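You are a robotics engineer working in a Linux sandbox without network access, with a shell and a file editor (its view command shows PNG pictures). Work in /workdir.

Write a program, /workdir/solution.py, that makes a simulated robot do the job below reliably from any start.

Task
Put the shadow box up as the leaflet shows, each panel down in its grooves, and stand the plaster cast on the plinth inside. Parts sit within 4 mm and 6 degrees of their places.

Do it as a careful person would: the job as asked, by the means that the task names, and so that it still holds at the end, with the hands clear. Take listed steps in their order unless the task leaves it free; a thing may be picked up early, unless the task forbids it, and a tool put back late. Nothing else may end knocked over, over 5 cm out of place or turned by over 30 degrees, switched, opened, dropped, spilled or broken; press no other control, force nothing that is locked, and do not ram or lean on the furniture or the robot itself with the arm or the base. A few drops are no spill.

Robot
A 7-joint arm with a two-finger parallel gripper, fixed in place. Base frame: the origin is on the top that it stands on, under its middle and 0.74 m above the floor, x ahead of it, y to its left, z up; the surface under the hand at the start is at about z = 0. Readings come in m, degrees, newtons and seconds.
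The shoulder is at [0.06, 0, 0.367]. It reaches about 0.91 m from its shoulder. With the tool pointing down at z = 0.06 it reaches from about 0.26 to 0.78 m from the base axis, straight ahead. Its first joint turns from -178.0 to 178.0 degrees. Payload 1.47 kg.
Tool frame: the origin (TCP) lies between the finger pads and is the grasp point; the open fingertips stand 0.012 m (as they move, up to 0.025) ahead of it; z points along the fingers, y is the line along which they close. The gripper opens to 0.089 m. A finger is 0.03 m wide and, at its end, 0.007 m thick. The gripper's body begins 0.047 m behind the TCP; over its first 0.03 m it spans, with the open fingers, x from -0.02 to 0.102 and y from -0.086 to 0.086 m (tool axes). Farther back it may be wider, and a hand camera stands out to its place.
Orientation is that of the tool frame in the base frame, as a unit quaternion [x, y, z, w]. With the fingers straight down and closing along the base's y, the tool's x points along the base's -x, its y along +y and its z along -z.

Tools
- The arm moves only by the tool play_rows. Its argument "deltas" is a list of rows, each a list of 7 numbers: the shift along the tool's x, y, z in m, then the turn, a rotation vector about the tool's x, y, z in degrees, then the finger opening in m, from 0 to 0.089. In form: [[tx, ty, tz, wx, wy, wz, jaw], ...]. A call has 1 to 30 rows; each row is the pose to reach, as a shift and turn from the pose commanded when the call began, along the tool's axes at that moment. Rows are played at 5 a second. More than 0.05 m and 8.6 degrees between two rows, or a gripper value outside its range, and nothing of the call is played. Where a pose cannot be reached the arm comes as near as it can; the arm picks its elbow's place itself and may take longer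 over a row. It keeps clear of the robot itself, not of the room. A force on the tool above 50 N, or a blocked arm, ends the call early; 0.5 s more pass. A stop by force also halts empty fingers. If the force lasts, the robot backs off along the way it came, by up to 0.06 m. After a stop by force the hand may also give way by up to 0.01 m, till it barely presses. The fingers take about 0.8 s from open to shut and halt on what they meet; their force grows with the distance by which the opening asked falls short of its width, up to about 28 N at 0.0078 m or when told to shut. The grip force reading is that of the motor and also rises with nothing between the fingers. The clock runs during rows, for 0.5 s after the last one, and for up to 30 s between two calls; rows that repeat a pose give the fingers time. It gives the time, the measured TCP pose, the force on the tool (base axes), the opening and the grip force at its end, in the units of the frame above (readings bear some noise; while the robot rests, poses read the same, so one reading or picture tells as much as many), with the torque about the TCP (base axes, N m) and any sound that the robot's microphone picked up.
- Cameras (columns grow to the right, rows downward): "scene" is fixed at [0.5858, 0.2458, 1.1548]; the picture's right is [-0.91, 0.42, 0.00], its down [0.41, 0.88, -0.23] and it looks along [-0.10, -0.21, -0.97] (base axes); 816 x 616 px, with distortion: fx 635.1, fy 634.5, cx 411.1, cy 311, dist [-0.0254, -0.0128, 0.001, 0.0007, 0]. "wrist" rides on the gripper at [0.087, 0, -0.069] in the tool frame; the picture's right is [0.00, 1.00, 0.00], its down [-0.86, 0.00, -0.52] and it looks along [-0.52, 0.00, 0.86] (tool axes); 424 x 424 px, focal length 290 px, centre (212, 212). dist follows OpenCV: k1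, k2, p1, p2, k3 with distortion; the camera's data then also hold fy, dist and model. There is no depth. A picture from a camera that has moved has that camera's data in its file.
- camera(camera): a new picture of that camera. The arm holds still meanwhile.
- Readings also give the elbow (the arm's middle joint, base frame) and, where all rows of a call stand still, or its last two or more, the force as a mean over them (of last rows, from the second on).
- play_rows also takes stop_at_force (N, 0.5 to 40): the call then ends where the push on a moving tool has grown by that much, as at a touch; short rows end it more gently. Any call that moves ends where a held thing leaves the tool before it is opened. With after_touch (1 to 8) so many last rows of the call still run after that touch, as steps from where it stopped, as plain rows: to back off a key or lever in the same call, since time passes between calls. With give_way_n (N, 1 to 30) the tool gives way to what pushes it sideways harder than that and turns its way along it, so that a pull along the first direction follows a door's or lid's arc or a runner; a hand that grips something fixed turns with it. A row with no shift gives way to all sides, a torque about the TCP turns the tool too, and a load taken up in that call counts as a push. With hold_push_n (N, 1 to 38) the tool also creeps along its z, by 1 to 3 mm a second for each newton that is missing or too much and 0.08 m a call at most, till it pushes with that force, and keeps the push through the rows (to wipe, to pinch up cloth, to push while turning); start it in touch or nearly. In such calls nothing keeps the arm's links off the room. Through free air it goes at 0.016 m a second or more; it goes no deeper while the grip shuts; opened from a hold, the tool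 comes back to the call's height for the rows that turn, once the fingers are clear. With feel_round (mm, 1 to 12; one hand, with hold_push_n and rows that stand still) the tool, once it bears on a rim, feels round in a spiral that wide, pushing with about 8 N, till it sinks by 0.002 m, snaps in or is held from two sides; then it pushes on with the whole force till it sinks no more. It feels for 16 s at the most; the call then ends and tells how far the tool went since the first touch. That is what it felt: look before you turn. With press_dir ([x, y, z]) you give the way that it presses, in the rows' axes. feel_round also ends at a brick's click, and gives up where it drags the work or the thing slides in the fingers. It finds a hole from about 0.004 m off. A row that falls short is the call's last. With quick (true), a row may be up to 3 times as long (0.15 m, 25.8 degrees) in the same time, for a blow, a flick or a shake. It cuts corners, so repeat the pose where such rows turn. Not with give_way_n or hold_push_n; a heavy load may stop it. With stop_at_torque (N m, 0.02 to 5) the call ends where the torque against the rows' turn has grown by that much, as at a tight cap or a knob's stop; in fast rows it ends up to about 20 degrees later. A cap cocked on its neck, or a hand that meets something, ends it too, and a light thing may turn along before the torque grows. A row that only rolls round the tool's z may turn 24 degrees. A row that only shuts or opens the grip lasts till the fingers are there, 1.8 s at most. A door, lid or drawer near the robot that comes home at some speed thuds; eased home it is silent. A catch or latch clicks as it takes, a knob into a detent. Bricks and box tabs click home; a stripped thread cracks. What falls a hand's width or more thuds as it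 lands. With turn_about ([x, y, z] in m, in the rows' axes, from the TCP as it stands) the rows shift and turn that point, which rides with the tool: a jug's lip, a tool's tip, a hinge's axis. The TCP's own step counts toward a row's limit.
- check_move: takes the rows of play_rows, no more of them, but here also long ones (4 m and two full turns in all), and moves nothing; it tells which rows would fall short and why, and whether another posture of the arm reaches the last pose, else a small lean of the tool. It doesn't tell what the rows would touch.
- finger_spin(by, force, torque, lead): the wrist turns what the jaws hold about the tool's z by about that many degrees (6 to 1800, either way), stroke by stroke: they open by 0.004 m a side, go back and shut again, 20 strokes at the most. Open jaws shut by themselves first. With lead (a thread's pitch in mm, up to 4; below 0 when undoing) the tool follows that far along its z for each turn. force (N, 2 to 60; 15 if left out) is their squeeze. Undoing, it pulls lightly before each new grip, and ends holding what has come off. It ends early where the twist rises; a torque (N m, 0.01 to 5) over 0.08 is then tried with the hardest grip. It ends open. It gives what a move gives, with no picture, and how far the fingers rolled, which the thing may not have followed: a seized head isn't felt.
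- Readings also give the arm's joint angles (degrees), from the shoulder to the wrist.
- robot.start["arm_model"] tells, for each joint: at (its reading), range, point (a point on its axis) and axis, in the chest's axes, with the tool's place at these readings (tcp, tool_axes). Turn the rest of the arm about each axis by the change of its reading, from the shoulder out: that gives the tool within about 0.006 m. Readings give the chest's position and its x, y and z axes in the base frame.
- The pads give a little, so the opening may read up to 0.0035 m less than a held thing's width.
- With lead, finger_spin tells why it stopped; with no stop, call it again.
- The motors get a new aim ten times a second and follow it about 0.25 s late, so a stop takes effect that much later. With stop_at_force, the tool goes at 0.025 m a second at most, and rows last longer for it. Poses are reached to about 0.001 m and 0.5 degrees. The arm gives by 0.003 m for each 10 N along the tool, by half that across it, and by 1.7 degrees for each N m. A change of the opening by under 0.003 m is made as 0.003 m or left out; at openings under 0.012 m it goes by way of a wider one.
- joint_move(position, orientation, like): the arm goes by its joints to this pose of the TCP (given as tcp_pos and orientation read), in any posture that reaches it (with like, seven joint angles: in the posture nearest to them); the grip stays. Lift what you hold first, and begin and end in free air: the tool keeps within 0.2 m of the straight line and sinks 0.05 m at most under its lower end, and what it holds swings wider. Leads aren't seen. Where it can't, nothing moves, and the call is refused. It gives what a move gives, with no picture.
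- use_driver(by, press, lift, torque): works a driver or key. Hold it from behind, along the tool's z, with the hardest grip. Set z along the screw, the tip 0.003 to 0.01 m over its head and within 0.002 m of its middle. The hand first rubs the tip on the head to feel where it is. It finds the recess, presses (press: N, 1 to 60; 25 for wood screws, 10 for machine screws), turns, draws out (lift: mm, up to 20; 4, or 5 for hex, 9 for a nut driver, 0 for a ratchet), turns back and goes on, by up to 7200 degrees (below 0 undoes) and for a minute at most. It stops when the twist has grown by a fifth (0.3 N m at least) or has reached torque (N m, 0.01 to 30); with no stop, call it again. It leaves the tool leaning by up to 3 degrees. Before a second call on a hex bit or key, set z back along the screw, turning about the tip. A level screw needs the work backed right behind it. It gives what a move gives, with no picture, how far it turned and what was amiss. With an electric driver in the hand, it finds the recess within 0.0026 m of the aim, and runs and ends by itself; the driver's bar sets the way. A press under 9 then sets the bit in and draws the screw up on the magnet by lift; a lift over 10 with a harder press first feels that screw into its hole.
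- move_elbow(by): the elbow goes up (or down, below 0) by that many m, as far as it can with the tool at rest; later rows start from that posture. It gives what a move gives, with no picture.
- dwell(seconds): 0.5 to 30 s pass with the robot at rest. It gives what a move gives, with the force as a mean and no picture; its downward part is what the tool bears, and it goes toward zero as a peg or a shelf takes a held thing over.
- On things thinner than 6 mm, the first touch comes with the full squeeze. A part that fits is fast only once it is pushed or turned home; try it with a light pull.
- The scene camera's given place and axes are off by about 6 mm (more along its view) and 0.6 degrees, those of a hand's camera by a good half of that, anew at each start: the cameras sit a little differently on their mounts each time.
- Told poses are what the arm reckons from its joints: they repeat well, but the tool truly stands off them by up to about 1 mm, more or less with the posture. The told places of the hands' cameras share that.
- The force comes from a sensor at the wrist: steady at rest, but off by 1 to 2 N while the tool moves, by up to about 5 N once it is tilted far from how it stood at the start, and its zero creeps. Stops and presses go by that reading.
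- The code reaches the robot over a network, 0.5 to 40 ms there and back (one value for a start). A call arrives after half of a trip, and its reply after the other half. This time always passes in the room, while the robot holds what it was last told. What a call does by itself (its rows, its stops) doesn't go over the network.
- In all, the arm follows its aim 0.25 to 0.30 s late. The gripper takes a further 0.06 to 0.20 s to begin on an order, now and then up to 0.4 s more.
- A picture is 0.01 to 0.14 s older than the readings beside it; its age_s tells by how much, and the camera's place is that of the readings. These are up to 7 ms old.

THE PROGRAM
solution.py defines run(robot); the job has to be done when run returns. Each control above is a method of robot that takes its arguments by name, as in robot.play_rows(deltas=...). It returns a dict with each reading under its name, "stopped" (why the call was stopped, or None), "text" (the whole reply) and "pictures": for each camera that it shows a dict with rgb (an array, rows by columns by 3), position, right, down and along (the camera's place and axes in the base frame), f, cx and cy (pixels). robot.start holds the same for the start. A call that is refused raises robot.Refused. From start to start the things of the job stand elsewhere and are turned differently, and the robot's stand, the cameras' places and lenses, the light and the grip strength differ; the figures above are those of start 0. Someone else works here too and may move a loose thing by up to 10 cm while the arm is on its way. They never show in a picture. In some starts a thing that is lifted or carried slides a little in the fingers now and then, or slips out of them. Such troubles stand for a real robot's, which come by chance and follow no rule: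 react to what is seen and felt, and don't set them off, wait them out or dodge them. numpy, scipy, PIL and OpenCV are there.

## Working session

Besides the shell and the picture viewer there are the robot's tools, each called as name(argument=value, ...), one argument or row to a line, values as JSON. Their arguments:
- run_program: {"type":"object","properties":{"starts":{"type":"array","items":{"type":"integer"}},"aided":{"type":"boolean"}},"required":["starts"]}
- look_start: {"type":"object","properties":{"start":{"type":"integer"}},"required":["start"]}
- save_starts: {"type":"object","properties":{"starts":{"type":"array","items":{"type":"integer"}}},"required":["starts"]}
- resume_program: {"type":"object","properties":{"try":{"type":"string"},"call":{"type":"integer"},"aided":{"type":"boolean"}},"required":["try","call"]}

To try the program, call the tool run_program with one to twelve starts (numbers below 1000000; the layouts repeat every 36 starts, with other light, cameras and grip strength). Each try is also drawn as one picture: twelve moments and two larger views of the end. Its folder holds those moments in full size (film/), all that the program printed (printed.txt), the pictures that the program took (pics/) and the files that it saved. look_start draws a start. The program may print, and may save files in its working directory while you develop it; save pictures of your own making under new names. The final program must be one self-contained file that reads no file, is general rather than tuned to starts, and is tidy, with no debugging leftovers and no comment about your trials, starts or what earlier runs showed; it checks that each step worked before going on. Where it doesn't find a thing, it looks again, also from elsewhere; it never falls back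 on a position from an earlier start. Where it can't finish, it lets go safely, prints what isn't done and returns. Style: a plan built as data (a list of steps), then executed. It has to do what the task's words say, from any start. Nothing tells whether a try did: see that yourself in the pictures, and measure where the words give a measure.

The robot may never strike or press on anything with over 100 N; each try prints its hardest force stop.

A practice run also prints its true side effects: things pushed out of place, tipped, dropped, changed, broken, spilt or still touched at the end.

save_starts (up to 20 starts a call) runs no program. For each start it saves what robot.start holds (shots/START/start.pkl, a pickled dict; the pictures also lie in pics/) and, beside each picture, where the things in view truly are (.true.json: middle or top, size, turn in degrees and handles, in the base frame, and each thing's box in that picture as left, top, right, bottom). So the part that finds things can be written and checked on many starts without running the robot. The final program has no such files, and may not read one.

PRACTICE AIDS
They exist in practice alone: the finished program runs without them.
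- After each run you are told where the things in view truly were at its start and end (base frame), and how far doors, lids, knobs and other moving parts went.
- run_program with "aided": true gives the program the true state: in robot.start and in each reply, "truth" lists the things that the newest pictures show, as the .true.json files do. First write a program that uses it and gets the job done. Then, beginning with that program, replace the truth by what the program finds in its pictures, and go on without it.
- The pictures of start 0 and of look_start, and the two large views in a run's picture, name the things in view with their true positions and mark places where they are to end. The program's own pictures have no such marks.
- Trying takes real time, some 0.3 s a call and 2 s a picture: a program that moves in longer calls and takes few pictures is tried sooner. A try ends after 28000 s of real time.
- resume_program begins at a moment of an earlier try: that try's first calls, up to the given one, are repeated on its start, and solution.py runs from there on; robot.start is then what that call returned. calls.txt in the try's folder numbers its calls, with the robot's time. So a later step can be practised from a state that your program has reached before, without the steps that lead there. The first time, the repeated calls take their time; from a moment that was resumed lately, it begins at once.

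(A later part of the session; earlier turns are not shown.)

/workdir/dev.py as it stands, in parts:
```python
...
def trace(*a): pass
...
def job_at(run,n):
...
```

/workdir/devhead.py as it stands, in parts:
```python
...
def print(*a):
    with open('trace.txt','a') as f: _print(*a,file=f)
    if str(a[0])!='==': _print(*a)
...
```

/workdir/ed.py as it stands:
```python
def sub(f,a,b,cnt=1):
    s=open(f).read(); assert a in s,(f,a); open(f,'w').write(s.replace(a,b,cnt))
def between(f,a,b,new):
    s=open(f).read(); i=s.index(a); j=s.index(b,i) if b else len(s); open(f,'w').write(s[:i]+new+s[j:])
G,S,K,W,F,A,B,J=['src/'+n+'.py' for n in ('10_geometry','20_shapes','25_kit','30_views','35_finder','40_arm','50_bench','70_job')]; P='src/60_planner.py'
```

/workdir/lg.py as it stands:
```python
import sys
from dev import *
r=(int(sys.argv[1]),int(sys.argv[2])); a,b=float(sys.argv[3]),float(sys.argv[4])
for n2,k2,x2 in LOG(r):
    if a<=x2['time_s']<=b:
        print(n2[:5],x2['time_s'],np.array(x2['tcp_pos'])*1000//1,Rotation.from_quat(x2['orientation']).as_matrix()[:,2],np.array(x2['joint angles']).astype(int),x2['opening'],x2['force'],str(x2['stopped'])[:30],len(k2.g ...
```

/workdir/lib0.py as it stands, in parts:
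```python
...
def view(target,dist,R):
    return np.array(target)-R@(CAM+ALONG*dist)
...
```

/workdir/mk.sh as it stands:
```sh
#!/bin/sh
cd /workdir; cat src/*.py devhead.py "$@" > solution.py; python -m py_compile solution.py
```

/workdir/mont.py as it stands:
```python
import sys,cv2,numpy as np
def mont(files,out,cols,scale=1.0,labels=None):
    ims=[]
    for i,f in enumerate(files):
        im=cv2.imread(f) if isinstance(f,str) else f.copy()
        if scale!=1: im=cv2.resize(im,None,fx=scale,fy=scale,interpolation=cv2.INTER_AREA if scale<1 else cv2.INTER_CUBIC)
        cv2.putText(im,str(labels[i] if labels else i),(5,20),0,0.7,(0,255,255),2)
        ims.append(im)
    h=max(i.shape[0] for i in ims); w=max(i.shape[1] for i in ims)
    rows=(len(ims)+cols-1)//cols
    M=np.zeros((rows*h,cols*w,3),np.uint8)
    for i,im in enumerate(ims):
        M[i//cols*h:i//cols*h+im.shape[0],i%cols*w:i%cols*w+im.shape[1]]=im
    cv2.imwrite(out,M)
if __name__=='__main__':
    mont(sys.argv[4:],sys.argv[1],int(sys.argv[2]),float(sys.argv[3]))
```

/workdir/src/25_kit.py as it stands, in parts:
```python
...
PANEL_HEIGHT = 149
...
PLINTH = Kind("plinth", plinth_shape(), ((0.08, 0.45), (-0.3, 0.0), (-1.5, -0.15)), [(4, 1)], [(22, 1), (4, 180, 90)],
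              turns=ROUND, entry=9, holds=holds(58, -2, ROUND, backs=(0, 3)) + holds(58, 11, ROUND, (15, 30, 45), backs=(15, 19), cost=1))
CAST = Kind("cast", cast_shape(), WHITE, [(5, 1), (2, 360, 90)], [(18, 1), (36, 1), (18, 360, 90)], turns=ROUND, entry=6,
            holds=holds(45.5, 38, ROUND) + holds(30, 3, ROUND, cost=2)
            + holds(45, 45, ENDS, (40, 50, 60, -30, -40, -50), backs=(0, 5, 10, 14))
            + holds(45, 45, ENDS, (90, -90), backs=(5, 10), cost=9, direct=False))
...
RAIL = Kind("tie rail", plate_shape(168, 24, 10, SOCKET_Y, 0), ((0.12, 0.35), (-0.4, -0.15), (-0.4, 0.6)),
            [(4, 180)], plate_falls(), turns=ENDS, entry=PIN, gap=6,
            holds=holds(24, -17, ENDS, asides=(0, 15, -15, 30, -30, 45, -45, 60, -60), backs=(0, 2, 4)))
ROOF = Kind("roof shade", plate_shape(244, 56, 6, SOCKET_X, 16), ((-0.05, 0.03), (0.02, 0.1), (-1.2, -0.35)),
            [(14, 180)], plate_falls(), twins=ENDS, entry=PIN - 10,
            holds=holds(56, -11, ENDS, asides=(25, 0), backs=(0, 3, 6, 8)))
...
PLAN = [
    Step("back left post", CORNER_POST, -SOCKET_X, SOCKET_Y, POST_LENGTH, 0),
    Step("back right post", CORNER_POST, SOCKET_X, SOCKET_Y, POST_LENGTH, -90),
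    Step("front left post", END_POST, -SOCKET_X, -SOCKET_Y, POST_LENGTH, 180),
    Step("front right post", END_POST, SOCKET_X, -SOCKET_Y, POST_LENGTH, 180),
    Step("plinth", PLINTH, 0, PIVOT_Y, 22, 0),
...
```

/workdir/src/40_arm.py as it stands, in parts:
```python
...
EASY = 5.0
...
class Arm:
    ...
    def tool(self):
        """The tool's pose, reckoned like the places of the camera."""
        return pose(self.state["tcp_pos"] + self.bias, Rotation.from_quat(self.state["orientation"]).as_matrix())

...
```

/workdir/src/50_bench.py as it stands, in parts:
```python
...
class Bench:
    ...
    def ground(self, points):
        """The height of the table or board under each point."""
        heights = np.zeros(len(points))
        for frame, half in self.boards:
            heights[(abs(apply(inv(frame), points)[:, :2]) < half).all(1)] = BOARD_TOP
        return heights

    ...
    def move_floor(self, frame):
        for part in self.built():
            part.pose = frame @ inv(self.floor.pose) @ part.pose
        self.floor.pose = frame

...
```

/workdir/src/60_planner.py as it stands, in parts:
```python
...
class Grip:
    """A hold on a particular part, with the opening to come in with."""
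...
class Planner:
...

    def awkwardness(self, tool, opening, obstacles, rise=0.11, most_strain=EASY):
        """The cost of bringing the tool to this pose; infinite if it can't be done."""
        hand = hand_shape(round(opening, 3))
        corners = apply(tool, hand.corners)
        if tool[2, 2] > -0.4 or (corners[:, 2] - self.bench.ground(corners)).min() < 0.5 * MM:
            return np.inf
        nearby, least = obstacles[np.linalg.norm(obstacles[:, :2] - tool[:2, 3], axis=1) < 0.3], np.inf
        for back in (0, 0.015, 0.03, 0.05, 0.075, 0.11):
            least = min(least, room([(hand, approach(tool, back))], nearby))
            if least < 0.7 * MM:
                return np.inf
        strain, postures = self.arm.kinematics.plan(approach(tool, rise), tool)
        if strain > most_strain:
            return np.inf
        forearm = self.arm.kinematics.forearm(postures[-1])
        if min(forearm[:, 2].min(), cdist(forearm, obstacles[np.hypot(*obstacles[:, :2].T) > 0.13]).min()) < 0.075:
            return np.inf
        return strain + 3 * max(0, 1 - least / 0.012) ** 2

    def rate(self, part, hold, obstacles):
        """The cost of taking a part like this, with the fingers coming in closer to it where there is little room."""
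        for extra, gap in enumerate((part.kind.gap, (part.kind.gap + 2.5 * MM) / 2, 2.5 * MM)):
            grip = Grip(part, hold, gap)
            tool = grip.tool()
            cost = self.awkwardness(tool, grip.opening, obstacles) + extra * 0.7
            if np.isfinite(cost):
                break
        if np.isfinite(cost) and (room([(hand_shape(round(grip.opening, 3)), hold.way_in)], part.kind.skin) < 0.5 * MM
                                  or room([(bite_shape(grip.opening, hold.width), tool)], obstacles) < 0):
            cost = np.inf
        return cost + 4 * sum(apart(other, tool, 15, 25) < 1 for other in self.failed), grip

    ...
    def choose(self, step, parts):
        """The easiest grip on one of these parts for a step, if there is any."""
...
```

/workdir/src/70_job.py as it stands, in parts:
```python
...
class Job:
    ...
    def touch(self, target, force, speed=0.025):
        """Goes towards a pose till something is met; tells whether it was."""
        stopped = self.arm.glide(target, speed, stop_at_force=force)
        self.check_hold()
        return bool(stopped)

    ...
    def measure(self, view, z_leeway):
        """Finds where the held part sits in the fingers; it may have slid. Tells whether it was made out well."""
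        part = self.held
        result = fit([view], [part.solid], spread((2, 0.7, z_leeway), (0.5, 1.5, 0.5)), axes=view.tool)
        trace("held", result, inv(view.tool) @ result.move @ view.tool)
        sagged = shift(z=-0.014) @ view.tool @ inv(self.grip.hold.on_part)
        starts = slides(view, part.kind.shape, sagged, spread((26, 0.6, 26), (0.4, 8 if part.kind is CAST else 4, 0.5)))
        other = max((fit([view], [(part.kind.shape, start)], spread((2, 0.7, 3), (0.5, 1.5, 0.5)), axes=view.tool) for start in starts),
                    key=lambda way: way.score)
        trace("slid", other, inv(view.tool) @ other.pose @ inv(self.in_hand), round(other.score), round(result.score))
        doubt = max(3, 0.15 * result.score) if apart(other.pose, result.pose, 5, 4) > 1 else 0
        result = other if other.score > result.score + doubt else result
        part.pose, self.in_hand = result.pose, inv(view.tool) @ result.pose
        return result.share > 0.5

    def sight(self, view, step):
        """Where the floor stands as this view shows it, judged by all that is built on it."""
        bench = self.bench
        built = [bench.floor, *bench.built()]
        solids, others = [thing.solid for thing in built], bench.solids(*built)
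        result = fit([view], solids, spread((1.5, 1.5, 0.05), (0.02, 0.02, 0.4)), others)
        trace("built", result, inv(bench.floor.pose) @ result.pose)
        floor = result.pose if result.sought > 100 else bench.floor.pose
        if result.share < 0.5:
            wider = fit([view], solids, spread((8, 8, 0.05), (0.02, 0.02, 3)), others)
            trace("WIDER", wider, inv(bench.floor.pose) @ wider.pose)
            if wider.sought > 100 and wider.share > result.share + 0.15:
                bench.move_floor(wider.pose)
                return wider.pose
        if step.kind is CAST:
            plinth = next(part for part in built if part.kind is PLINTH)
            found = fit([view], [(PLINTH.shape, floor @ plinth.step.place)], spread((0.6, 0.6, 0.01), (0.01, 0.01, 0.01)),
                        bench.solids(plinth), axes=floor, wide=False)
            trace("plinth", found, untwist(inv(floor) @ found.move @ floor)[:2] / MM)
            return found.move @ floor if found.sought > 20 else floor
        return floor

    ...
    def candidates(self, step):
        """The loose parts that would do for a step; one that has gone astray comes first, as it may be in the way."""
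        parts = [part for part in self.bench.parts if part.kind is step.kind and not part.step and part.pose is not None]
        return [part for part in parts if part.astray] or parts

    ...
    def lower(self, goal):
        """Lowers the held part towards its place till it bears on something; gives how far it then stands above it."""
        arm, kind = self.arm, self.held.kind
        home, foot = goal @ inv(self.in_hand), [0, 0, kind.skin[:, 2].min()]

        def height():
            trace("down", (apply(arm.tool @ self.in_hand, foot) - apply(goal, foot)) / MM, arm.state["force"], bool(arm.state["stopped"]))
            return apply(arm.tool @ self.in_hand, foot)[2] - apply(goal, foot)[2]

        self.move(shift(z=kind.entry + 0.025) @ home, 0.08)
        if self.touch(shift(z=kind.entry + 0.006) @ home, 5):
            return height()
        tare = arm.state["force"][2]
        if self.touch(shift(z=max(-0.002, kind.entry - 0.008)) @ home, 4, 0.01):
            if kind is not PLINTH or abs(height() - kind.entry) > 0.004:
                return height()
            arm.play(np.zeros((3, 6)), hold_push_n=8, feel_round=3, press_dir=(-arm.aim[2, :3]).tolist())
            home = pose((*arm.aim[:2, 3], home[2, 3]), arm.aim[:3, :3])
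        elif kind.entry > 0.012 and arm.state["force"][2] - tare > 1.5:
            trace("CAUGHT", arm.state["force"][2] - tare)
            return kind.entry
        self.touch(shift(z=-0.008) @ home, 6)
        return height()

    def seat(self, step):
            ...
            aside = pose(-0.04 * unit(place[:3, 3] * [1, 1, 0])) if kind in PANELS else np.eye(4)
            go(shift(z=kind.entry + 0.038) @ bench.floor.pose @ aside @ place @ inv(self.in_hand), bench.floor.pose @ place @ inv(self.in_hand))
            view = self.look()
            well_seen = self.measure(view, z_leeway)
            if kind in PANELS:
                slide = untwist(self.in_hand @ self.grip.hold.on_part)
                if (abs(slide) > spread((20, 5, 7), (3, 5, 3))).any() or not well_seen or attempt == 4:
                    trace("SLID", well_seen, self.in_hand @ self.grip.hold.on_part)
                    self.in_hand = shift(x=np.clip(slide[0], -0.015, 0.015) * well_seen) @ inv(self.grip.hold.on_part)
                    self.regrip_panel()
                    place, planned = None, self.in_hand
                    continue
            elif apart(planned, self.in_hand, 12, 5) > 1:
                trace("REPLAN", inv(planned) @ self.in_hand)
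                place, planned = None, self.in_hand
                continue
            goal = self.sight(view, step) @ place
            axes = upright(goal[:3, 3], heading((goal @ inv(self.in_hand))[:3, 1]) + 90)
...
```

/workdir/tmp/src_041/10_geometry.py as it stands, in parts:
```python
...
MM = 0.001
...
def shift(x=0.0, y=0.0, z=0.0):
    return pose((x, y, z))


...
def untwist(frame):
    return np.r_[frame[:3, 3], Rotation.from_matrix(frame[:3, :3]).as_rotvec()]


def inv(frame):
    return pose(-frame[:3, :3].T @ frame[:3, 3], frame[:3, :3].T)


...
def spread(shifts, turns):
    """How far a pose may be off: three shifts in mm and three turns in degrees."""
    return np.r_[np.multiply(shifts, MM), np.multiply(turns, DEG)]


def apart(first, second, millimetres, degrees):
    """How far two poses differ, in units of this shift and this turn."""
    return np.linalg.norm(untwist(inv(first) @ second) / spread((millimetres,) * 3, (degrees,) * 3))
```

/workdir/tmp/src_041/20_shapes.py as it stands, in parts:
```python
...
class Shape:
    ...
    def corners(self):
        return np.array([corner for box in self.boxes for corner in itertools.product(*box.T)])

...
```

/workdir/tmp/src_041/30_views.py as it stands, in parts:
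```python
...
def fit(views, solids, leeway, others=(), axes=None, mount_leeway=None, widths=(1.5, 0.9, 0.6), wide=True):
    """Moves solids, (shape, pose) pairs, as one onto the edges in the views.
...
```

```bash
cd /workdir; python - <<'EOF'
from ed import *
between(J,'''        if self.touch(shift(z=max(-0.002, kind.entry - 0.008)) @ home, 4, 0.01):''','''            trace("CAUGHT"''','''        if self.touch(shift(z=max(-0.002, kind.entry - 0.008)) @ home, 4, 0.01):
            return height()
        if kind.entry > 0.012 and arm.state["force"][2] - tare > 1.5:
''')
between(J,"        other = max((fit([view], [(part.kind.shape, start)]","        part.pose, self.in_hand = result.pose",'''        ways = [fit([view], [(part.kind.shape, start)], spread((2, 0.7, 3), (0.5, 1.5, 0.5)), axes=view.tool) for start in (part.pose, *starts)]
        doubt = max(3, 0.15 * max(result.score, ways[0].score))
        before = result
        result = max((result, *ways), key=lambda way: way.score - doubt * (apart(way.pose, result.pose, 5, 4) > 1))
        trace("slid", result, inv(view.tool) @ result.pose @ inv(self.in_hand), round(result.score), round(before.score), [round(way.score) for way in ways])
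''')
sub(J,'''                    self.in_hand = shift(x=np.clip(slide[0], -0.015, 0.015) * well_seen) @ inv(self.grip.hold.on_part)
''','''                    foot = (self.in_hand - inv(self.grip.hold.on_part))[0] @ [0, 0, -PANEL_HEIGHT * MM, 1]
                    self.in_hand = shift(x=np.clip(foot, -0.025, 0.025) * well_seen) @ inv(self.grip.hold.on_part)
''')
between(J,"        floor = result.pose if result.sought > 100","        if step.kind is CAST:\n            plinth",'''        if result.share < 0.5:
            wider = fit([view], solids, spread((8, 8, 0.05), (0.02, 0.02, 3)), others)
            trace("WIDER", wider, inv(bench.floor.pose) @ wider.pose)
            result = wider if wider.share > result.share + 0.15 else result
        floor = result.pose if result.sought > 100 or view.tool[2, 2] < -0.9 else bench.floor.pose
        if result.sought > 80 and result.share > 0.5 and apart(floor, bench.floor.pose, 2.5, 1) > 1:
            trace("FLOOR MOVED")
            bench.move_floor(floor)
''')
sub(P,'''rise=0.11, most_strain=EASY):
        """The cost of bringing the tool to this pose; infinite if it can't be done."""''','''rise=0.11, most_strain=EASY, most_dip=0.0):
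        """The cost of bringing the tool to this pose; infinite if it can't be done."""''')
sub(P,'''        if tool[2, 2] > -0.4 or (corners[:, 2] - self.bench.ground(corners)).min() < 0.5 * MM:
''','''        dip = max(0, (self.bench.ground(corners) + 0.5 * MM - corners[:, 2]).max())
        if tool[2, 2] > -0.4 or dip > most_dip:
''')
sub(P,"return strain + 3 * max(0, 1 - least / 0.012) ** 2","return strain + 3 * max(0, 1 - least / 0.012) ** 2 + 1.5 * dip / MM")
sub(P,"cost = self.awkwardness(tool, grip.opening, obstacles) + extra * 0.7","cost = self.awkwardness(tool, grip.opening, obstacles, most_dip=3 * MM * (part.kind is RAIL)) + extra * 0.7")
EOF
sed -n '/def measure/,/# ---- taking/p' src/70_job.py; ./mk.sh
```

```text
    def measure(self, view, z_leeway):
        """Finds where the held part sits in the fingers; it may have slid. Tells whether it was made out well."""
        part = self.held
        result = fit([view], [part.solid], spread((2, 0.7, z_leeway), (0.5, 1.5, 0.5)), axes=view.tool)
        trace("held", result, inv(view.tool) @ result.move @ view.tool)
        sagged = shift(z=-0.014) @ view.tool @ inv(self.grip.hold.on_part)
        starts = slides(view, part.kind.shape, sagged, spread((26, 0.6, 26), (0.4, 8 if part.kind is CAST else 4, 0.5)))
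        ways = [fit([view], [(part.kind.shape, start)], spread((2, 0.7, 3), (0.5, 1.5, 0.5)), axes=view.tool) for start in (part.pose, *starts)]
        doubt = max(3, 0.15 * max(result.score, ways[0].score))
        before = result
        result = max((result, *ways), key=lambda way: way.score - doubt * (apart(way.pose, result.pose, 5, 4) > 1))
        trace("slid", result, inv(view.tool) @ result.pose @ inv(self.in_hand), round(result.score), round(before.score), [round(way.score) for way in ways])
        part.pose, self.in_hand = result.pose, inv(view.tool) @ result.pose
        return result.share > 0.5

    def sight(self, view, step):
        """Where the floor stands as this view shows it, judged by all that is built on it."""
        bench = self.bench
        built = [bench.floor, *bench.built()]
        solids, others = [thing.solid for thing in built], bench.solids(*built)
        result = fit([view], solids, spread((1.5, 1.5, 0.05), (0.02, 0.02, 0.4)), others)
        trace("built", result, inv(bench.floor.pose) @ result.pose)
        if result.share < 0.5:
            wider = fit([view], solids, spread((8, 8, 0.05), (0.02, 0.02, 3)), others)
            trace("WIDER", wider, inv(bench.floor.pose) @ wider.pose)
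            result = wider if wider.share > result.share + 0.15 else result
        floor = result.pose if result.sought > 100 or view.tool[2, 2] < -0.9 else bench.floor.pose
        if result.sought > 80 and result.share > 0.5 and apart(floor, bench.floor.pose, 2.5, 1) > 1:
            trace("FLOOR MOVED")
            bench.move_floor(floor)
        if step.kind is CAST:
            plinth = next(part for part in built if part.kind is PLINTH)
            found = fit([view], [(PLINTH.shape, floor @ plinth.step.place)], spread((0.6, 0.6, 0.01), (0.01, 0.01, 0.01)),
                        bench.solids(plinth), axes=floor, wide=False)
            trace("plinth", found, untwist(inv(floor) @ found.move @ floor)[:2] / MM)
            return found.move @ floor if found.sought > 20 else floor
        return floor

    # ---- taking parts
```

```bash
cd /workdir; sed -i 's/turns=ROUND, entry=9, holds/turns=ROUND, entry=8, holds/' src/25_kit.py; ./mk.sh; export OMP_NUM_THREADS=1; python - <<'EOF'
import dev
from dev import *
dev.trace=lambda t,*a: print(t,[untwist(x)/U if isinstance(x,np.ndarray) else (round(x.share,2),int(x.sought)) if isinstance(x,Fit) else x for x in a])
for n in (102,103,104,109):
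    j,v=job_at((44,245),n); p=[p for p in j.bench.parts if p.kind is ROOF][0]; j.in_hand=v.d['in_hand']
    j.grip=Grip(p,min(ROOF.holds,key=lambda h:apart(inv(h.on_part),j.in_hand,10,10)),0.008); j.measure(v,0.1 if n<109 else 2)
j,v=job_at((44,245),66)
print(j.planner.choose(PLAN[10],j.candidates(PLAN[10])))
EOF
```

```text
held [(np.float64(0.73), 133), array([-0.02, -0.02,  0.15,  0.02, -0.07,  0.03])]
slid [(np.float64(0.75), 133), array([-0.08, -0.55,  0.39, -1.49,  0.  ,  0.02]), 47, 45, [46, 47, 47, 47, 47, 42, 25]]
held [(np.float64(0.75), 133), array([ 0.03,  0.03,  0.17,  0.06, -0.  , -0.01])]
slid [(np.float64(0.77), 133), array([-0.03, -0.48,  0.42, -1.39,  0.05, -0.01]), 49, 47, [49, 50, 50, 49, 49, 44, 16]]
held [(np.float64(0.72), 132), array([ 0.05,  0.03,  0.28,  0.18, -0.07,  0.02])]
slid [(np.float64(0.77), 133), array([ 0.01, -0.09,  0.55, -0.25,  0.04,  0.  ]), 49, 42, [49, 47, 49, 45, 48, 39, 26]]
held [(np.float64(0.68), 133), array([ 1.45,  0.1 ,  0.18,  0.27, -0.18,  0.09])]
slid [(np.float64(0.74), 140), array([-19.86,  -0.31,   0.2 ,  -0.76,  -0.15,   0.07]), 47, 37, [39, 47, 45, 45, 43, 46, 39]]
choose [2.3130454691831104, array([  0.,   0.,  21., 180.,   0.,   0.]), 0.036000000000000004, True]
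<dev.Grip object at 0x7f6737e05080>
```

run_program(
  starts=[247,248,250,251,281],
  aided=true,
)

```text
start 247: the program ran to its end; ended at 495 s after 290 calls; force stops 0; side effects: none; picture: runs/045_start247/film.png
truly, at the start (base frame, m): stage floor middle [0.325, -0.244, 0.014], turned 60.0 degrees; corner post middle [0.451, -0.668, 0.099], turned 86.0 degrees; corner post middle [0.322, -0.66, 0.099], turned 86.0 degrees; end post middle [0.387, -0.664, 0.099], turned 86.0 degrees; end post middle [0.257, -0.656, 0.099], turned 86.0 degrees; back panel middle [0.315, 0.155, 0.083], turned -178.0 degrees; side panel middle [0.318, 0.065, 0.083], turned -178.0 degrees; side panel middle [0.322, -0.025, 0.083], turned -178.0 degrees; tie rail middle [0.259, -0.602, 0.011], turned -14.0 degrees; tie rail middle [0.359, -0.545, 0.011], turned 176.0 degrees; roof shade middle [0.344, -0.467, 0.017], turned 176.0 degrees; turning plinth middle [0.521, -0.018, 0.016], turned -28.0 degrees; plaster cast middle [0.232, 0.275, 0.023], turned -174.0 degrees; leaflet middle [0.024, -0.468, 0.133], turned 101.0 degrees; parts board middle [0.338, -0.557, 0.011], turned 86.0 degrees
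truly, at the end (base frame, m): stage floor middle [0.325, -0.244, 0.014], turned 60.0 degrees; corner post middle [0.317, -0.113, 0.096], turned -29.0 degrees; corner post middle [0.208, -0.304, 0.096], turned 60.0 degrees; end post middle [0.442, -0.184, 0.096], turned -120.0 degrees; end post middle [0.333, -0.375, 0.096], turned -120.0 degrees; side panel middle [0.271, -0.34, 0.093], turned -30.0 degrees; side panel middle [0.381, -0.148, 0.093], turned 150.0 degrees; tie rail middle [0.38, -0.149, 0.173], turned 150.0 degrees; tie rail middle [0.27, -0.339, 0.173], turned 150.0 degrees; roof shade middle [0.277, -0.216, 0.181], turned 60.0 degrees; turning plinth middle [0.336, -0.25, 0.029], turned 53.0 degrees; plaster cast middle [0.336, -0.25, 0.08], turned -101.0 degrees; leaflet middle [0.024, -0.468, 0.133], turned 101.0 degrees

start 248: the program ran to its end; ended at 493 s after 280 calls; force stops 0; side effects: none; picture: runs/045_start248/film.png
truly, at the start (base frame, m): stage floor middle [0.379, -0.229, 0.014], turned 88.0 degrees; corner post middle [0.457, -0.629, 0.099], turned 90.0 degrees; corner post middle [0.327, -0.629, 0.099], turned 90.0 degrees; end post middle [0.392, -0.629, 0.099], turned 90.0 degrees; end post middle [0.262, -0.628, 0.099], turned 90.0 degrees; back panel middle [0.324, 0.153, 0.083], turned 180.0 degrees; side panel middle [0.324, 0.063, 0.083], turned 180.0 degrees; side panel middle [0.323, -0.027, 0.083], turned 180.0 degrees; tie rail middle [0.518, -0.412, 0.005], turned -93.0 degrees; tie rail middle [0.28, -0.533, 0.011], turned -30.0 degrees; roof shade middle [0.338, -0.435, 0.017], turned 180.0 degrees; turning plinth middle [0.453, -0.014, 0.017], turned -46.0 degrees; plaster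 cast middle [0.494, 0.115, 0.052], turned 52.0 degrees; parts board middle [0.337, -0.525, 0.011], turned 90.0 degrees
truly, at the end (base frame, m): stage floor middle [0.379, -0.23, 0.014], turned 88.0 degrees; corner post middle [0.312, -0.117, 0.096], turned -3.0 degrees; corner post middle [0.303, -0.337, 0.096], turned 86.0 degrees; end post middle [0.456, -0.122, 0.096], turned -92.0 degrees; end post middle [0.447, -0.342, 0.096], turned -92.0 degrees; side panel middle [0.375, -0.339, 0.093], turned -2.0 degrees; tie rail middle [0.384, -0.12, 0.173], turned 178.0 degrees; tie rail middle [0.374, -0.34, 0.173], turned -2.0 degrees; roof shade middle [0.323, -0.228, 0.181], turned 88.0 degrees; turning plinth middle [0.392, -0.23, 0.029], turned -110.0 degrees; plaster cast middle [0.392, -0.23, 0.08], turned 139.0 degrees; parts board middle [0.364, 0.065, 0.014], turned 90.0 degrees

start 250: the program ran to its end; ended at 285 s after 157 calls; force stops 0; side effects: pressed on wallx+ with the arm or base; picture: runs/045_start250/film.png
truly, at the start (base frame, m): stage floor middle [0.369, 0.082, 0.014], turned 67.0 degrees; corner post middle [0.789, -0.157, 0.099], turned 121.0 degrees; corner post middle [0.678, -0.224, 0.099], turned 121.0 degrees; end post middle [0.733, -0.19, 0.099], turned 121.0 degrees; end post middle [0.622, -0.257, 0.099], turned 121.0 degrees; back panel middle [0.095, 0.373, 0.083], turned -139.0 degrees; side panel middle [0.154, 0.305, 0.083], turned -139.0 degrees; side panel middle [0.214, 0.237, 0.083], turned -139.0 degrees; tie rail middle [0.615, -0.2, 0.011], turned 30.0 degrees; tie rail middle [0.668, -0.122, 0.011], turned -148.0 degrees; roof shade middle [0.586, -0.052, 0.017], turned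 -149.0 degrees; turning plinth middle [0.349, 0.352, 0.017], turned 117.0 degrees; plaster cast middle [0.077, 0.302, 0.052], turned 36.0 degrees; parts board middle [0.633, -0.13, 0.011], turned 121.0 degrees
truly, at the end (base frame, m): stage floor middle [0.369, 0.082, 0.014], turned 67.0 degrees; corner post middle [0.789, -0.157, 0.099], turned 121.0 degrees; corner post middle [0.259, 0.01, 0.096], turned 157.0 degrees; end post middle [0.733, -0.19, 0.099], turned 121.0 degrees; end post middle [0.622, -0.257, 0.099], turned 121.0 degrees; back panel middle [0.095, 0.373, 0.083], turned -139.0 degrees; side panel middle [0.154, 0.305, 0.083], turned -139.0 degrees; side panel middle [0.214, 0.237, 0.083], turned -139.0 degrees; tie rail middle [0.615, -0.2, 0.011], turned 30.0 degrees; tie rail middle [0.668, -0.122, 0.011], turned -148.0 degrees; roof shade middle [0.586, -0.052, 0.017], turned -149.0 degrees; turning plinth middle [0.349, 0.352, 0.017], turned 117.0 degrees; plaster cast middle [0.077, 0.302, 0.052], turned 36.0 degrees; parts board middle [0.183, 0.333, 0.014], turned 131.0 degrees; leaflet middle [0.375, -0.351, 0.133], turned 129.0 degrees
back left post: the arm was stopped: the arm was blocked (forearm on something outside); the commanded pose is now the measured one
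back left post: the arm was stopped: the arm was blocked (forearm on something outside); the commanded pose is now the measured one
back left post: the arm was stopped: the arm was blocked (forearm on something outside); the commanded pose is now the measured one
back left post: the arm was stopped: the arm was blocked (forearm on something outside); the commanded pose is now the measured one
back left post: the arm was stopped: the arm was blocked (forearm on something outside); the commanded pose is now the measured one
back left post: the arm was stopped: the arm was blocked (forearm on something outside); the commanded pose is now the measured one
stopped: the back left post couldn't be fitted
not done: back left post
not done: back right post
not done: front left post
not done: front right post
not done: plinth
not done: plaster cast
not done: back panel
not done: red panel
not done: white panel
not done: left tie rail
not done: right tie rail
not done: roof shade

start 251: the program ran to its end; ended at 479 s after 279 calls; force stops 0; side effects: none; picture: runs/045_start251/film.png
truly, at the start (base frame, m): stage floor middle [0.352, -0.227, 0.014], turned -105.0 degrees; corner post middle [0.46, -0.627, 0.099], turned 90.0 degrees; corner post middle [0.33, -0.627, 0.099], turned 90.0 degrees; end post middle [0.395, -0.627, 0.099], turned 90.0 degrees; end post middle [0.265, -0.627, 0.099], turned 90.0 degrees; back panel middle [0.315, 0.158, 0.083], turned 180.0 degrees; side panel middle [0.315, 0.068, 0.083], turned 180.0 degrees; side panel middle [0.315, -0.022, 0.083], turned 180.0 degrees; tie rail middle [0.361, -0.565, 0.011], turned 180.0 degrees; tie rail middle [0.519, -0.455, 0.005], turned 87.0 degrees; roof shade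 middle [0.341, -0.433, 0.017], turned 180.0 degrees; turning plinth middle [0.485, 0.023, 0.017], turned -76.0 degrees; plaster cast middle [0.153, 0.264, 0.023], turned 124.0 degrees; parts board middle [0.355, 0.07, 0.014], turned 90.0 degrees
truly, at the end (base frame, m): stage floor middle [0.352, -0.227, 0.014], turned -106.0 degrees; corner post middle [0.392, -0.353, 0.096], turned 165.0 degrees; corner post middle [0.451, -0.141, 0.096], turned -106.0 degrees; end post middle [0.253, -0.314, 0.096], turned 74.0 degrees; end post middle [0.312, -0.102, 0.096], turned 74.0 degrees; back panel middle [0.421, -0.246, 0.093], turned 74.0 degrees; side panel middle [0.382, -0.121, 0.093], turned 164.0 degrees; side panel middle [0.323, -0.334, 0.093], turned 164.0 degrees; tie rail middle [0.381, -0.122, 0.173], turned 164.0 degrees; tie rail middle [0.323, -0.334, 0.173], turned -15.0 degrees; roof shade middle [0.406, -0.242, 0.181], turned -106.0 degrees; turning plinth middle [0.34, -0.224, 0.029], turned -123.0 degrees; plaster cast middle [0.339, -0.224, 0.08], turned 168.0 degrees; parts board middle [0.341, -0.523, 0.011], turned 90.0 degrees

start 281: the program ran to its end; ended at 548 s after 325 calls; force stops 0; side effects: none; picture: runs/045_start281/film.png
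truly, at the start (base frame, m): stage floor middle [0.392, -0.236, 0.014], turned -8.0 degrees; corner post middle [0.469, -0.627, 0.099], turned 90.0 degrees; corner post middle [0.339, -0.628, 0.099], turned 90.0 degrees; end post middle [0.404, -0.628, 0.099], turned 90.0 degrees; end post middle [0.274, -0.629, 0.099], turned 90.0 degrees; back panel middle [0.315, 0.158, 0.083], turned 180.0 degrees; side panel middle [0.315, 0.068, 0.083], turned 180.0 degrees; side panel middle [0.315, -0.022, 0.083], turned 180.0 degrees; tie rail middle [0.518, -0.52, 0.005], turned 90.0 degrees; tie rail middle [0.368, -0.51, 0.011], turned -180.0 degrees; roof shade middle [0.347, -0.434, 0.017], turned -180.0 degrees; turning plinth middle [0.434, -0.046, 0.017], turned 130.0 degrees; plaster cast middle [0.501, 0.147, 0.052], turned -138.0 degrees; parts board middle [0.355, 0.07, 0.014], turned 90.0 degrees
truly, at the end (base frame, m): stage floor middle [0.393, -0.237, 0.014], turned -8.0 degrees; corner post middle [0.512, -0.181, 0.096], turned -98.0 degrees; corner post middle [0.294, -0.149, 0.096], turned -8.0 degrees; end post middle [0.491, -0.324, 0.096], turned 172.0 degrees; end post middle [0.273, -0.292, 0.096], turned 172.0 degrees; side panel middle [0.283, -0.221, 0.093], turned -98.0 degrees; side panel middle [0.501, -0.253, 0.093], turned -98.0 degrees; tie rail middle [0.502, -0.253, 0.173], turned 82.0 degrees; tie rail middle [0.284, -0.221, 0.173], turned -98.0 degrees; roof shade middle [0.401, -0.182, 0.181], turned -8.0 degrees; turning plinth middle [0.391, -0.249, 0.029], turned 45.0 degrees; plaster cast middle [0.391, -0.249, 0.08], turned -146.0 degrees; parts board middle [0.355, 0.07, 0.014], turned 90.0 degrees
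plinth: the plinth has been moved
roof shade: the roof shade slipped out of the fingers
roof shade: the roof shade slipped out of the fingers
```

View /workdir/runs/045_start250/film.png

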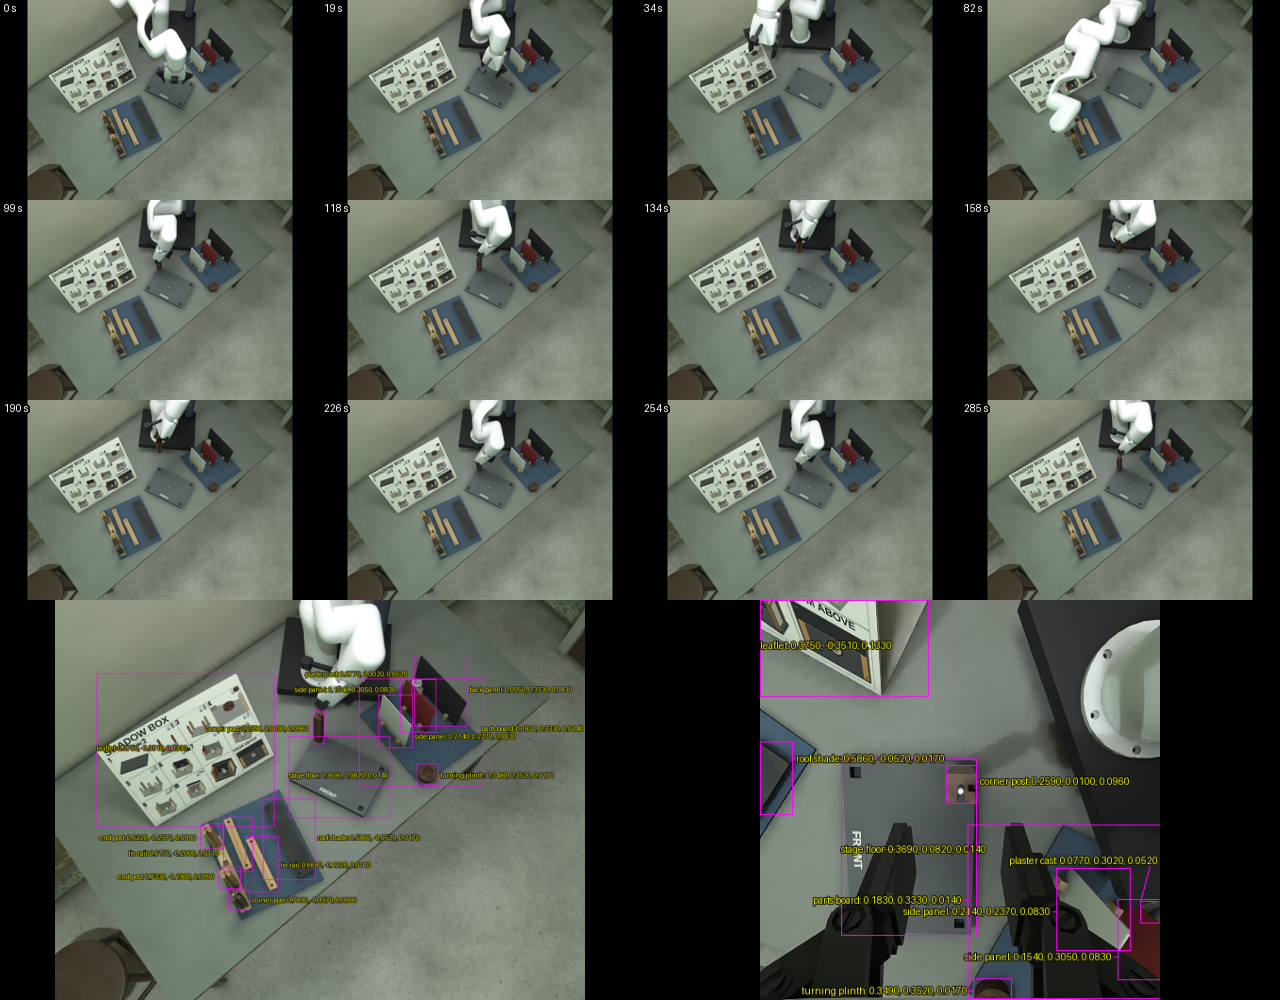

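```bash
cd /workdir; sed -n '/== back left/,$p' runs/045_start250/trace.txt | cut -c1-130 | head -40; python lg.py 45 250 60 175 | cut -c1-150
```

```text
== back left post
  t42 v12 choose: 3.8269 [ 0. 0. -20. -120.95 -120.95 -12.71] 0.0400 True
  t78 v13 still: share 0.61 sup 65 [ 0.18 0.61 -0.09 -0.08 -0.05 -0.18]
  t78 v13 pick: share 0.61 sup 65 [ 0.18 0.23 -1.44 -0.14 -0.15 -90.5 ]
  t78 v13 choose: 3.9183 [ 0. 0. -20. -0. -168. -0.] 0.0400 True
  t82 v14 still: share 0.68 sup 83 [-0.1 0.31 0.27 0.01 0.14 -0.05]
  t82 v14 pick: share 0.64 sup 148 [-0.18 0.25 0.47 0.01 0.16 0.05]
  t87 v14 grip: 0.0241 [-0.2, 0.1, 0.4]
  t88 v14 lift: 0.0241 0.7000
  t95 v15 TRUTH: corner post [ 0.75  0.61 -0.99] 0
  t95 v15 held: share 0.70 sup 95 [-0.03 0.5 -0.45 0.18 0.05 0.01]
  t95 v15 slid: share 0.70 sup 95 [-0.03 0.5 -0.44 0.18 0.05 0.01] 29 29 [29, 11, 10, 10, 11, -18, -10]
  t95 v15 built: share 0.95 sup 230 [-0.44 0.46 0. -0. 0. 0.04]
  t101 v15 down: [-0.09  0.01 11.18] [-0.2, -0.1, -0.2] True
  t103 v16 TRUTH: corner post [-0.99  0.03  6.31] 0
  t103 v16 held: share 0.39 sup 113 [-1.04 0.46 -0.03 0.45 1.07 -0.14]
  t103 v16 slid: share 0.75 sup 97 [-1.36 0.15 6.72 0.24 -0.1 0.04] 34 -1 [34, -9, -8, 14, 10, 14, 12]
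  t103 v16 built: share 0.92 sup 244 [-0.6 0.61 -0. -0. 0. 0.02]
  t111 v16 down: [ 0.55  0.25 -0.7 ] [-0.4, 0.2, 0.7] True
  t114 v17 pick: share 0.77 sup 72 [-0.22 -0.62 0.34 -0.13 0.08 90.22]
== back left post
  t114 v17 choose: 3.9358 [ 0. 0. -20. -115.23 -115.23 -22.4 ] 0.0400 True
  t119 v18 still: share 0.59 sup 54 [-0.39 -0.33 0.01 -0.06 0.15 0.69]
  t119 v18 pick: share 0.65 sup 126 [-0.06 -0.22 -0.48 0.01 -0.01 0.14]
  t122 v19 still: share 0.72 sup 70 [ 0.33 -0.36 -0. 0.11 0.15 -0.01]
  t122 v19 pick: share 0.63 sup 196 [ 0.21 -0.3 -0.44 0.11 0.1 0.15]
  t128 v19 grip: 0.0241 [0.0, -0.1, 0.5]
  t129 v19 lift: 0.0241 0.7000
  t129 v19 JOINTS:
back left post: the arm was stopped: the arm was blocked (forearm on something outside); the commanded pose is now the measured on
== back left post
  t140 v19 set down: [-4.75  0.88 12.85]
== back left post
  t143 v19 choose: 3.5909 [ 0. 0. -20. -110.4 -110.4 -29.58] 0.0400 True
  t147 v20 still: share 0.45 sup 55 [ 2.58 0.18 0.03 -0.01 -0.02 -0.56]
  t147 v20 pick: share 0.55 sup 52 [ 2.09 0.46 -3.48 0.61 -1.59 -2.99]
  t150 v21 still: share 0.44 sup 61 [ 0.45 0.92 -0.04 0.06 0.1 0.2 ]
  t150 v21 pick: share 0.57 sup 114 [-0.15 0.13 -5.19 -0.27 1.05 1.06]
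  t155 v21 grip: 0.0241 [0.2, 0.1, 0.2]
  t156 v21 lift: 0.0241 0.4000
joint 75.6 [ 690. -218.  269.] [-0.18 -0.11 -0.98] [-14  58  -3  36  -6  93 132] 0.0887 [0.1, -0.3, 0.6] None 0
play_ 77.7 [ 691. -217.  259.] [-0.18 -0.11 -0.98] [-14  57  -3  39  -6  90 132] 0.06 [-0.2, -0.3, 0.5] None 1
play_ 80.3 [ 690. -217.  258.] [-0.18 -0.1  -0.98] [-14  58  -3  39  -6  90 132] 0.06 [0.1, -0.2, 0.5] None 1
play_ 81.6 [ 687. -218.  199.] [-0.18 -0.1  -0.98] [-14  56  -3  51  -5  80 133] 0.04 [0.1, -0.5, 0.5] None 3
play_ 82.8 [ 687. -218.  200.] [-0.18 -0.1  -0.98] [-14  56  -3  51  -5  80 133] 0.04 [-0.2, -0.3, 0.3] None 1
play_ 85.5 [ 677. -223.  149.] [-0.18 -0.1  -0.98] [-14  56  -4  59  -5  72 133] 0.04 [0.0, -0.1, 0.1] None 11
play_ 86.9 [ 677. -223.  149.] [-0.18 -0.1  -0.98] [-14  56  -4  59  -5  72 133] 0.0241 [-0.2, 0.1, 0.4] None 2
play_ 88.2 [ 678. -224.  179.] [-0.18 -0.11 -0.98] [-14  55  -4  57  -5  75 133] 0.0241 [-0.4, -0.1, -0.4] None 4
play_ 93.6 [363. -49. 209.] [-0.11 -0.17 -0.98] [ -4 -16   1 154 -13  48 128] 0.0241 [-0.2, -0.2, -0.6] None 23
play_ 95.4 [259.  10. 200.] [-0.08 -0.19 -0.98] [  6 -42   7 173  -5  55 128] 0.0241 [0.5, -0.4, -0.1] None 6
play_ 98.0 [259.   9. 186.] [-0.08 -0.19 -0.98] [  5 -39   8 174  -5  51 128] 0.0241 [0.0, 0.0, -0.4] None 1
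play_ 99.3 [259.   9. 167.] [-0.08 -0.19 -0.98] [  4 -35   9 175  -6  46 129] 0.0241 [0.5, -0.1, -0.3] None 4
play_ 101.2 [259.   9. 158.] [-0.08 -0.19 -0.98] [  3 -32   9 176  -6  43 130] 0.0241 [-0.2, -0.1, -0.2] stopped in row 7: the force on 7
play_ 102.6 [259.   9. 191.] [-0.08 -0.19 -0.98] [  5 -40   8 174  -5  53 128] 0.0241 [0.0, -0.2, -0.6] None 4
play_ 103.3 [260.  10. 196.] [-0.08 -0.19 -0.98] [  5 -41   8 173  -5  54 127] 0.0241 [-0.1, -0.3, -0.3] None 1
play_ 106.1 [259.   9. 190.] [-0.08 -0.19 -0.98] [  5 -40   8 174  -5  52 128] 0.0241 [-0.2, 0.0, -0.4] None 1
play_ 107.5 [259.   9. 171.] [-0.08 -0.19 -0.98] [  4 -35   9 175  -5  47 129] 0.0241 [-0.1, 0.0, -0.3] None 4
play_ 109.5 [259.   9. 157.] [-0.09 -0.19 -0.98] [  3 -31  10 176  -6  42 129] 0.0241 [-0.6, -0.1, -0.3] None 7
play_ 110.6 [260.  10. 150.] [-0.09 -0.19 -0.98] [  2 -29  10 176  -6  40 130] 0.0241 [-0.4, 0.2, 0.7] stopped in row 3: the force on 3
play_ 112.0 [260.   9. 150.] [-0.09 -0.19 -0.98] [  2 -29  10 176  -6  40 130] 0.04 [-0.1, -0.2, 0.3] None 2
play_ 113.6 [265.  21. 239.] [-0.08 -0.19 -0.98] [  6 -45   9 167  -2  64 127] 0.04 [0.0, 0.2, 0.3] None 5
play_ 117.2 [265.  21. 269.] [-0.09 -0.19 -0.98] [  5 -47   9 163  -2  71 126] 0.06 [0.2, -0.1, 0.0] None 1
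joint 118.4 [269.  31. 267.] [-0.15 -0.35 -0.93] [ 26 -36  -1 158 -16  75 144] 0.06 [0.1, 0.0, 0.1] None 0
play_ 119.1 [268.  31. 253.] [-0.15 -0.35 -0.93] [ 25 -35  -1 159 -16  72 145] 0.06 [0.1, -0.3, 0.3] None 1
play_ 121.0 [268.  31. 252.] [-0.15 -0.34 -0.93] [ 25 -35  -1 160 -16  72 145] 0.06 [0.1, -0.3, 0.3] None 1
play_ 122.1 [267.  27. 196.] [-0.15 -0.34 -0.93] [ 23 -27  -1 165 -18  59 147] 0.04 [0.2, -0.5, 0.3] None 3
play_ 123.3 [267.  27. 196.] [-0.15 -0.34 -0.93] [ 23 -27  -1 165 -18  59 147] 0.04 [0.3, -0.1, 0.2] None 1
play_ 126.1 [259.   9. 147.] [-0.15 -0.35 -0.93] [ 19 -20  -2 170 -24  47 149] 0.04 [0.1, -0.2, 0.3] None 11
play_ 127.6 [259.   9. 147.] [-0.15 -0.35 -0.93] [ 19 -20  -2 170 -24  47 149] 0.0241 [0.0, -0.1, 0.5] None 2
play_ 129.0 [259.   9. 177.] [-0.15 -0.35 -0.93] [ 22 -27  -4 169 -22  55 147] 0.0241 [-0.1, -0.2, -0.5] None 4
play_ 131.4 [258.   9. 373.] [-0.15 -0.35 -0.93] [ 24 -45  -1 145 -16  95 137] 0.0241 [0.1, -0.2, -0.9] None 5
joint 134.2 [259.  10. 375.] [ 0.14 -0.35 -0.92] [ 26 -61   2 155 -19  88  95] 0.0241 [0.2, 0.3, -0.6] the arm was blocked (forearm o 0
play_ 137.5 [260.  10. 207.] [-0.14 -0.35 -0.93] [ 11 -34   8 167 -13  61 139] 0.0241 [0.1, -0.3, -0.6] None 13
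play_ 140.3 [260.   9. 161.] [-0.14 -0.35 -0.93] [  9 -24  10 170 -16  49 143] 0.0241 [-0.5, -0.5, 1.2] stopped in row 11: the force o 16
play_ 141.6 [260.   9. 161.] [-0.14 -0.35 -0.93] [  9 -24  10 170 -16  49 143] 0.04 [-0.1, -0.4, 0.2] None 2
play_ 143.2 [268.  32. 246.] [-0.14 -0.35 -0.93] [ 13 -36  11 161  -9  69 138] 0.04 [0.2, 0.1, 0.0] None 5
play_ 145.4 [268.  32. 267.] [-0.14 -0.35 -0.93] [ 13 -38  11 159  -9  73 137] 0.06 [0.2, 0.0, -0.1] None 1
joint 146.5 [272.  40. 264.] [-0.19 -0.46 -0.87] [ 31 -27  -1 153 -18  79 150] 0.06 [0.2, -0.2, 0.1] None 0
play_ 147.3 [272.  39. 262.] [-0.19 -0.46 -0.87] [ 31 -27  -1 153 -18  78 150] 0.06 [0.1, -0.2, 0.1] None 1
play_ 148.4 [270.  41. 259.] [-0.22 -0.46 -0.86] [ 30 -25  -1 153 -17  78 152] 0.06 [0.2, -0.4, 0.3] None 1
play_ 149.6 [267.  35. 202.] [-0.22 -0.46 -0.86] [ 29 -19  -1 158 -19  67 155] 0.04 [0.3, 0.2, 0.1] None 3
play_ 150.6 [268.  34. 197.] [-0.21 -0.46 -0.86] [ 29 -18  -1 159 -20  65 155] 0.04 [0.3, -0.1, 0.0] None 1
play_ 153.3 [257.  10. 152.] [-0.21 -0.46 -0.86] [ 25 -13  -3 165 -25  55 156] 0.04 [0.1, 0.1, 0.4] None 11
play_ 154.7 [258.  10. 152.] [-0.21 -0.46 -0.86] [ 25 -13  -3 164 -25  55 156] 0.0241 [0.2, 0.1, 0.2] None 2
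play_ 156.1 [258.  10. 182.] [-0.21 -0.46 -0.86] [ 26 -20  -2 164 -23  62 154] 0.0241 [0.0, 0.2, -0.4] None 4
play_ 158.2 [257.  10. 373.] [-0.21 -0.46 -0.86] [ 28 -38   0 143 -18  99 143] 0.0241 [0.2, -0.4, -0.5] None 5
joint 161.0 [252.   9. 371.] [ 0.21 -0.47 -0.86] [ 24 -64  11 158 -20  88  95] 0.0241 [-0.1, -0.3, -0.5] the arm was blocked (forearm o 0
play_ 164.2 [258.  10. 213.] [-0.21 -0.46 -0.86] [  3 -27  21 162 -11  66 142] 0.0241 [0.3, 0.1, -0.7] None 13
play_ 167.7 [258.  10. 152.] [-0.21 -0.46 -0.86] [  0 -15  24 165 -17  52 150] 0.0241 [0.2, -0.6, 0.8] stopped in row 15: the force o 17
play_ 169.0 [258.  10. 152.] [-0.21 -0.46 -0.86] [  0 -15  24 165 -17  52 150] 0.04 [-0.3, -0.1, 0.3] None 2
play_ 170.6 [271.  40. 233.] [-0.21 -0.46 -0.86] [  4 -25  24 156  -9  70 144] 0.04 [0.1, 0.1, 0.1] None 5
play_ 173.2 [271.  40. 264.] [-0.21 -0.46 -0.86] [  4 -29  23 153  -8  76 141] 0.06 [-0.1, 0.0, 0.1] None 1
joint 174.4 [269.  32. 266.] [-0.16 -0.35 -0.92] [ 26 -35  -1 157 -15  75 145] 0.06 [-0.1, 0.1, 0.2] None 0
```

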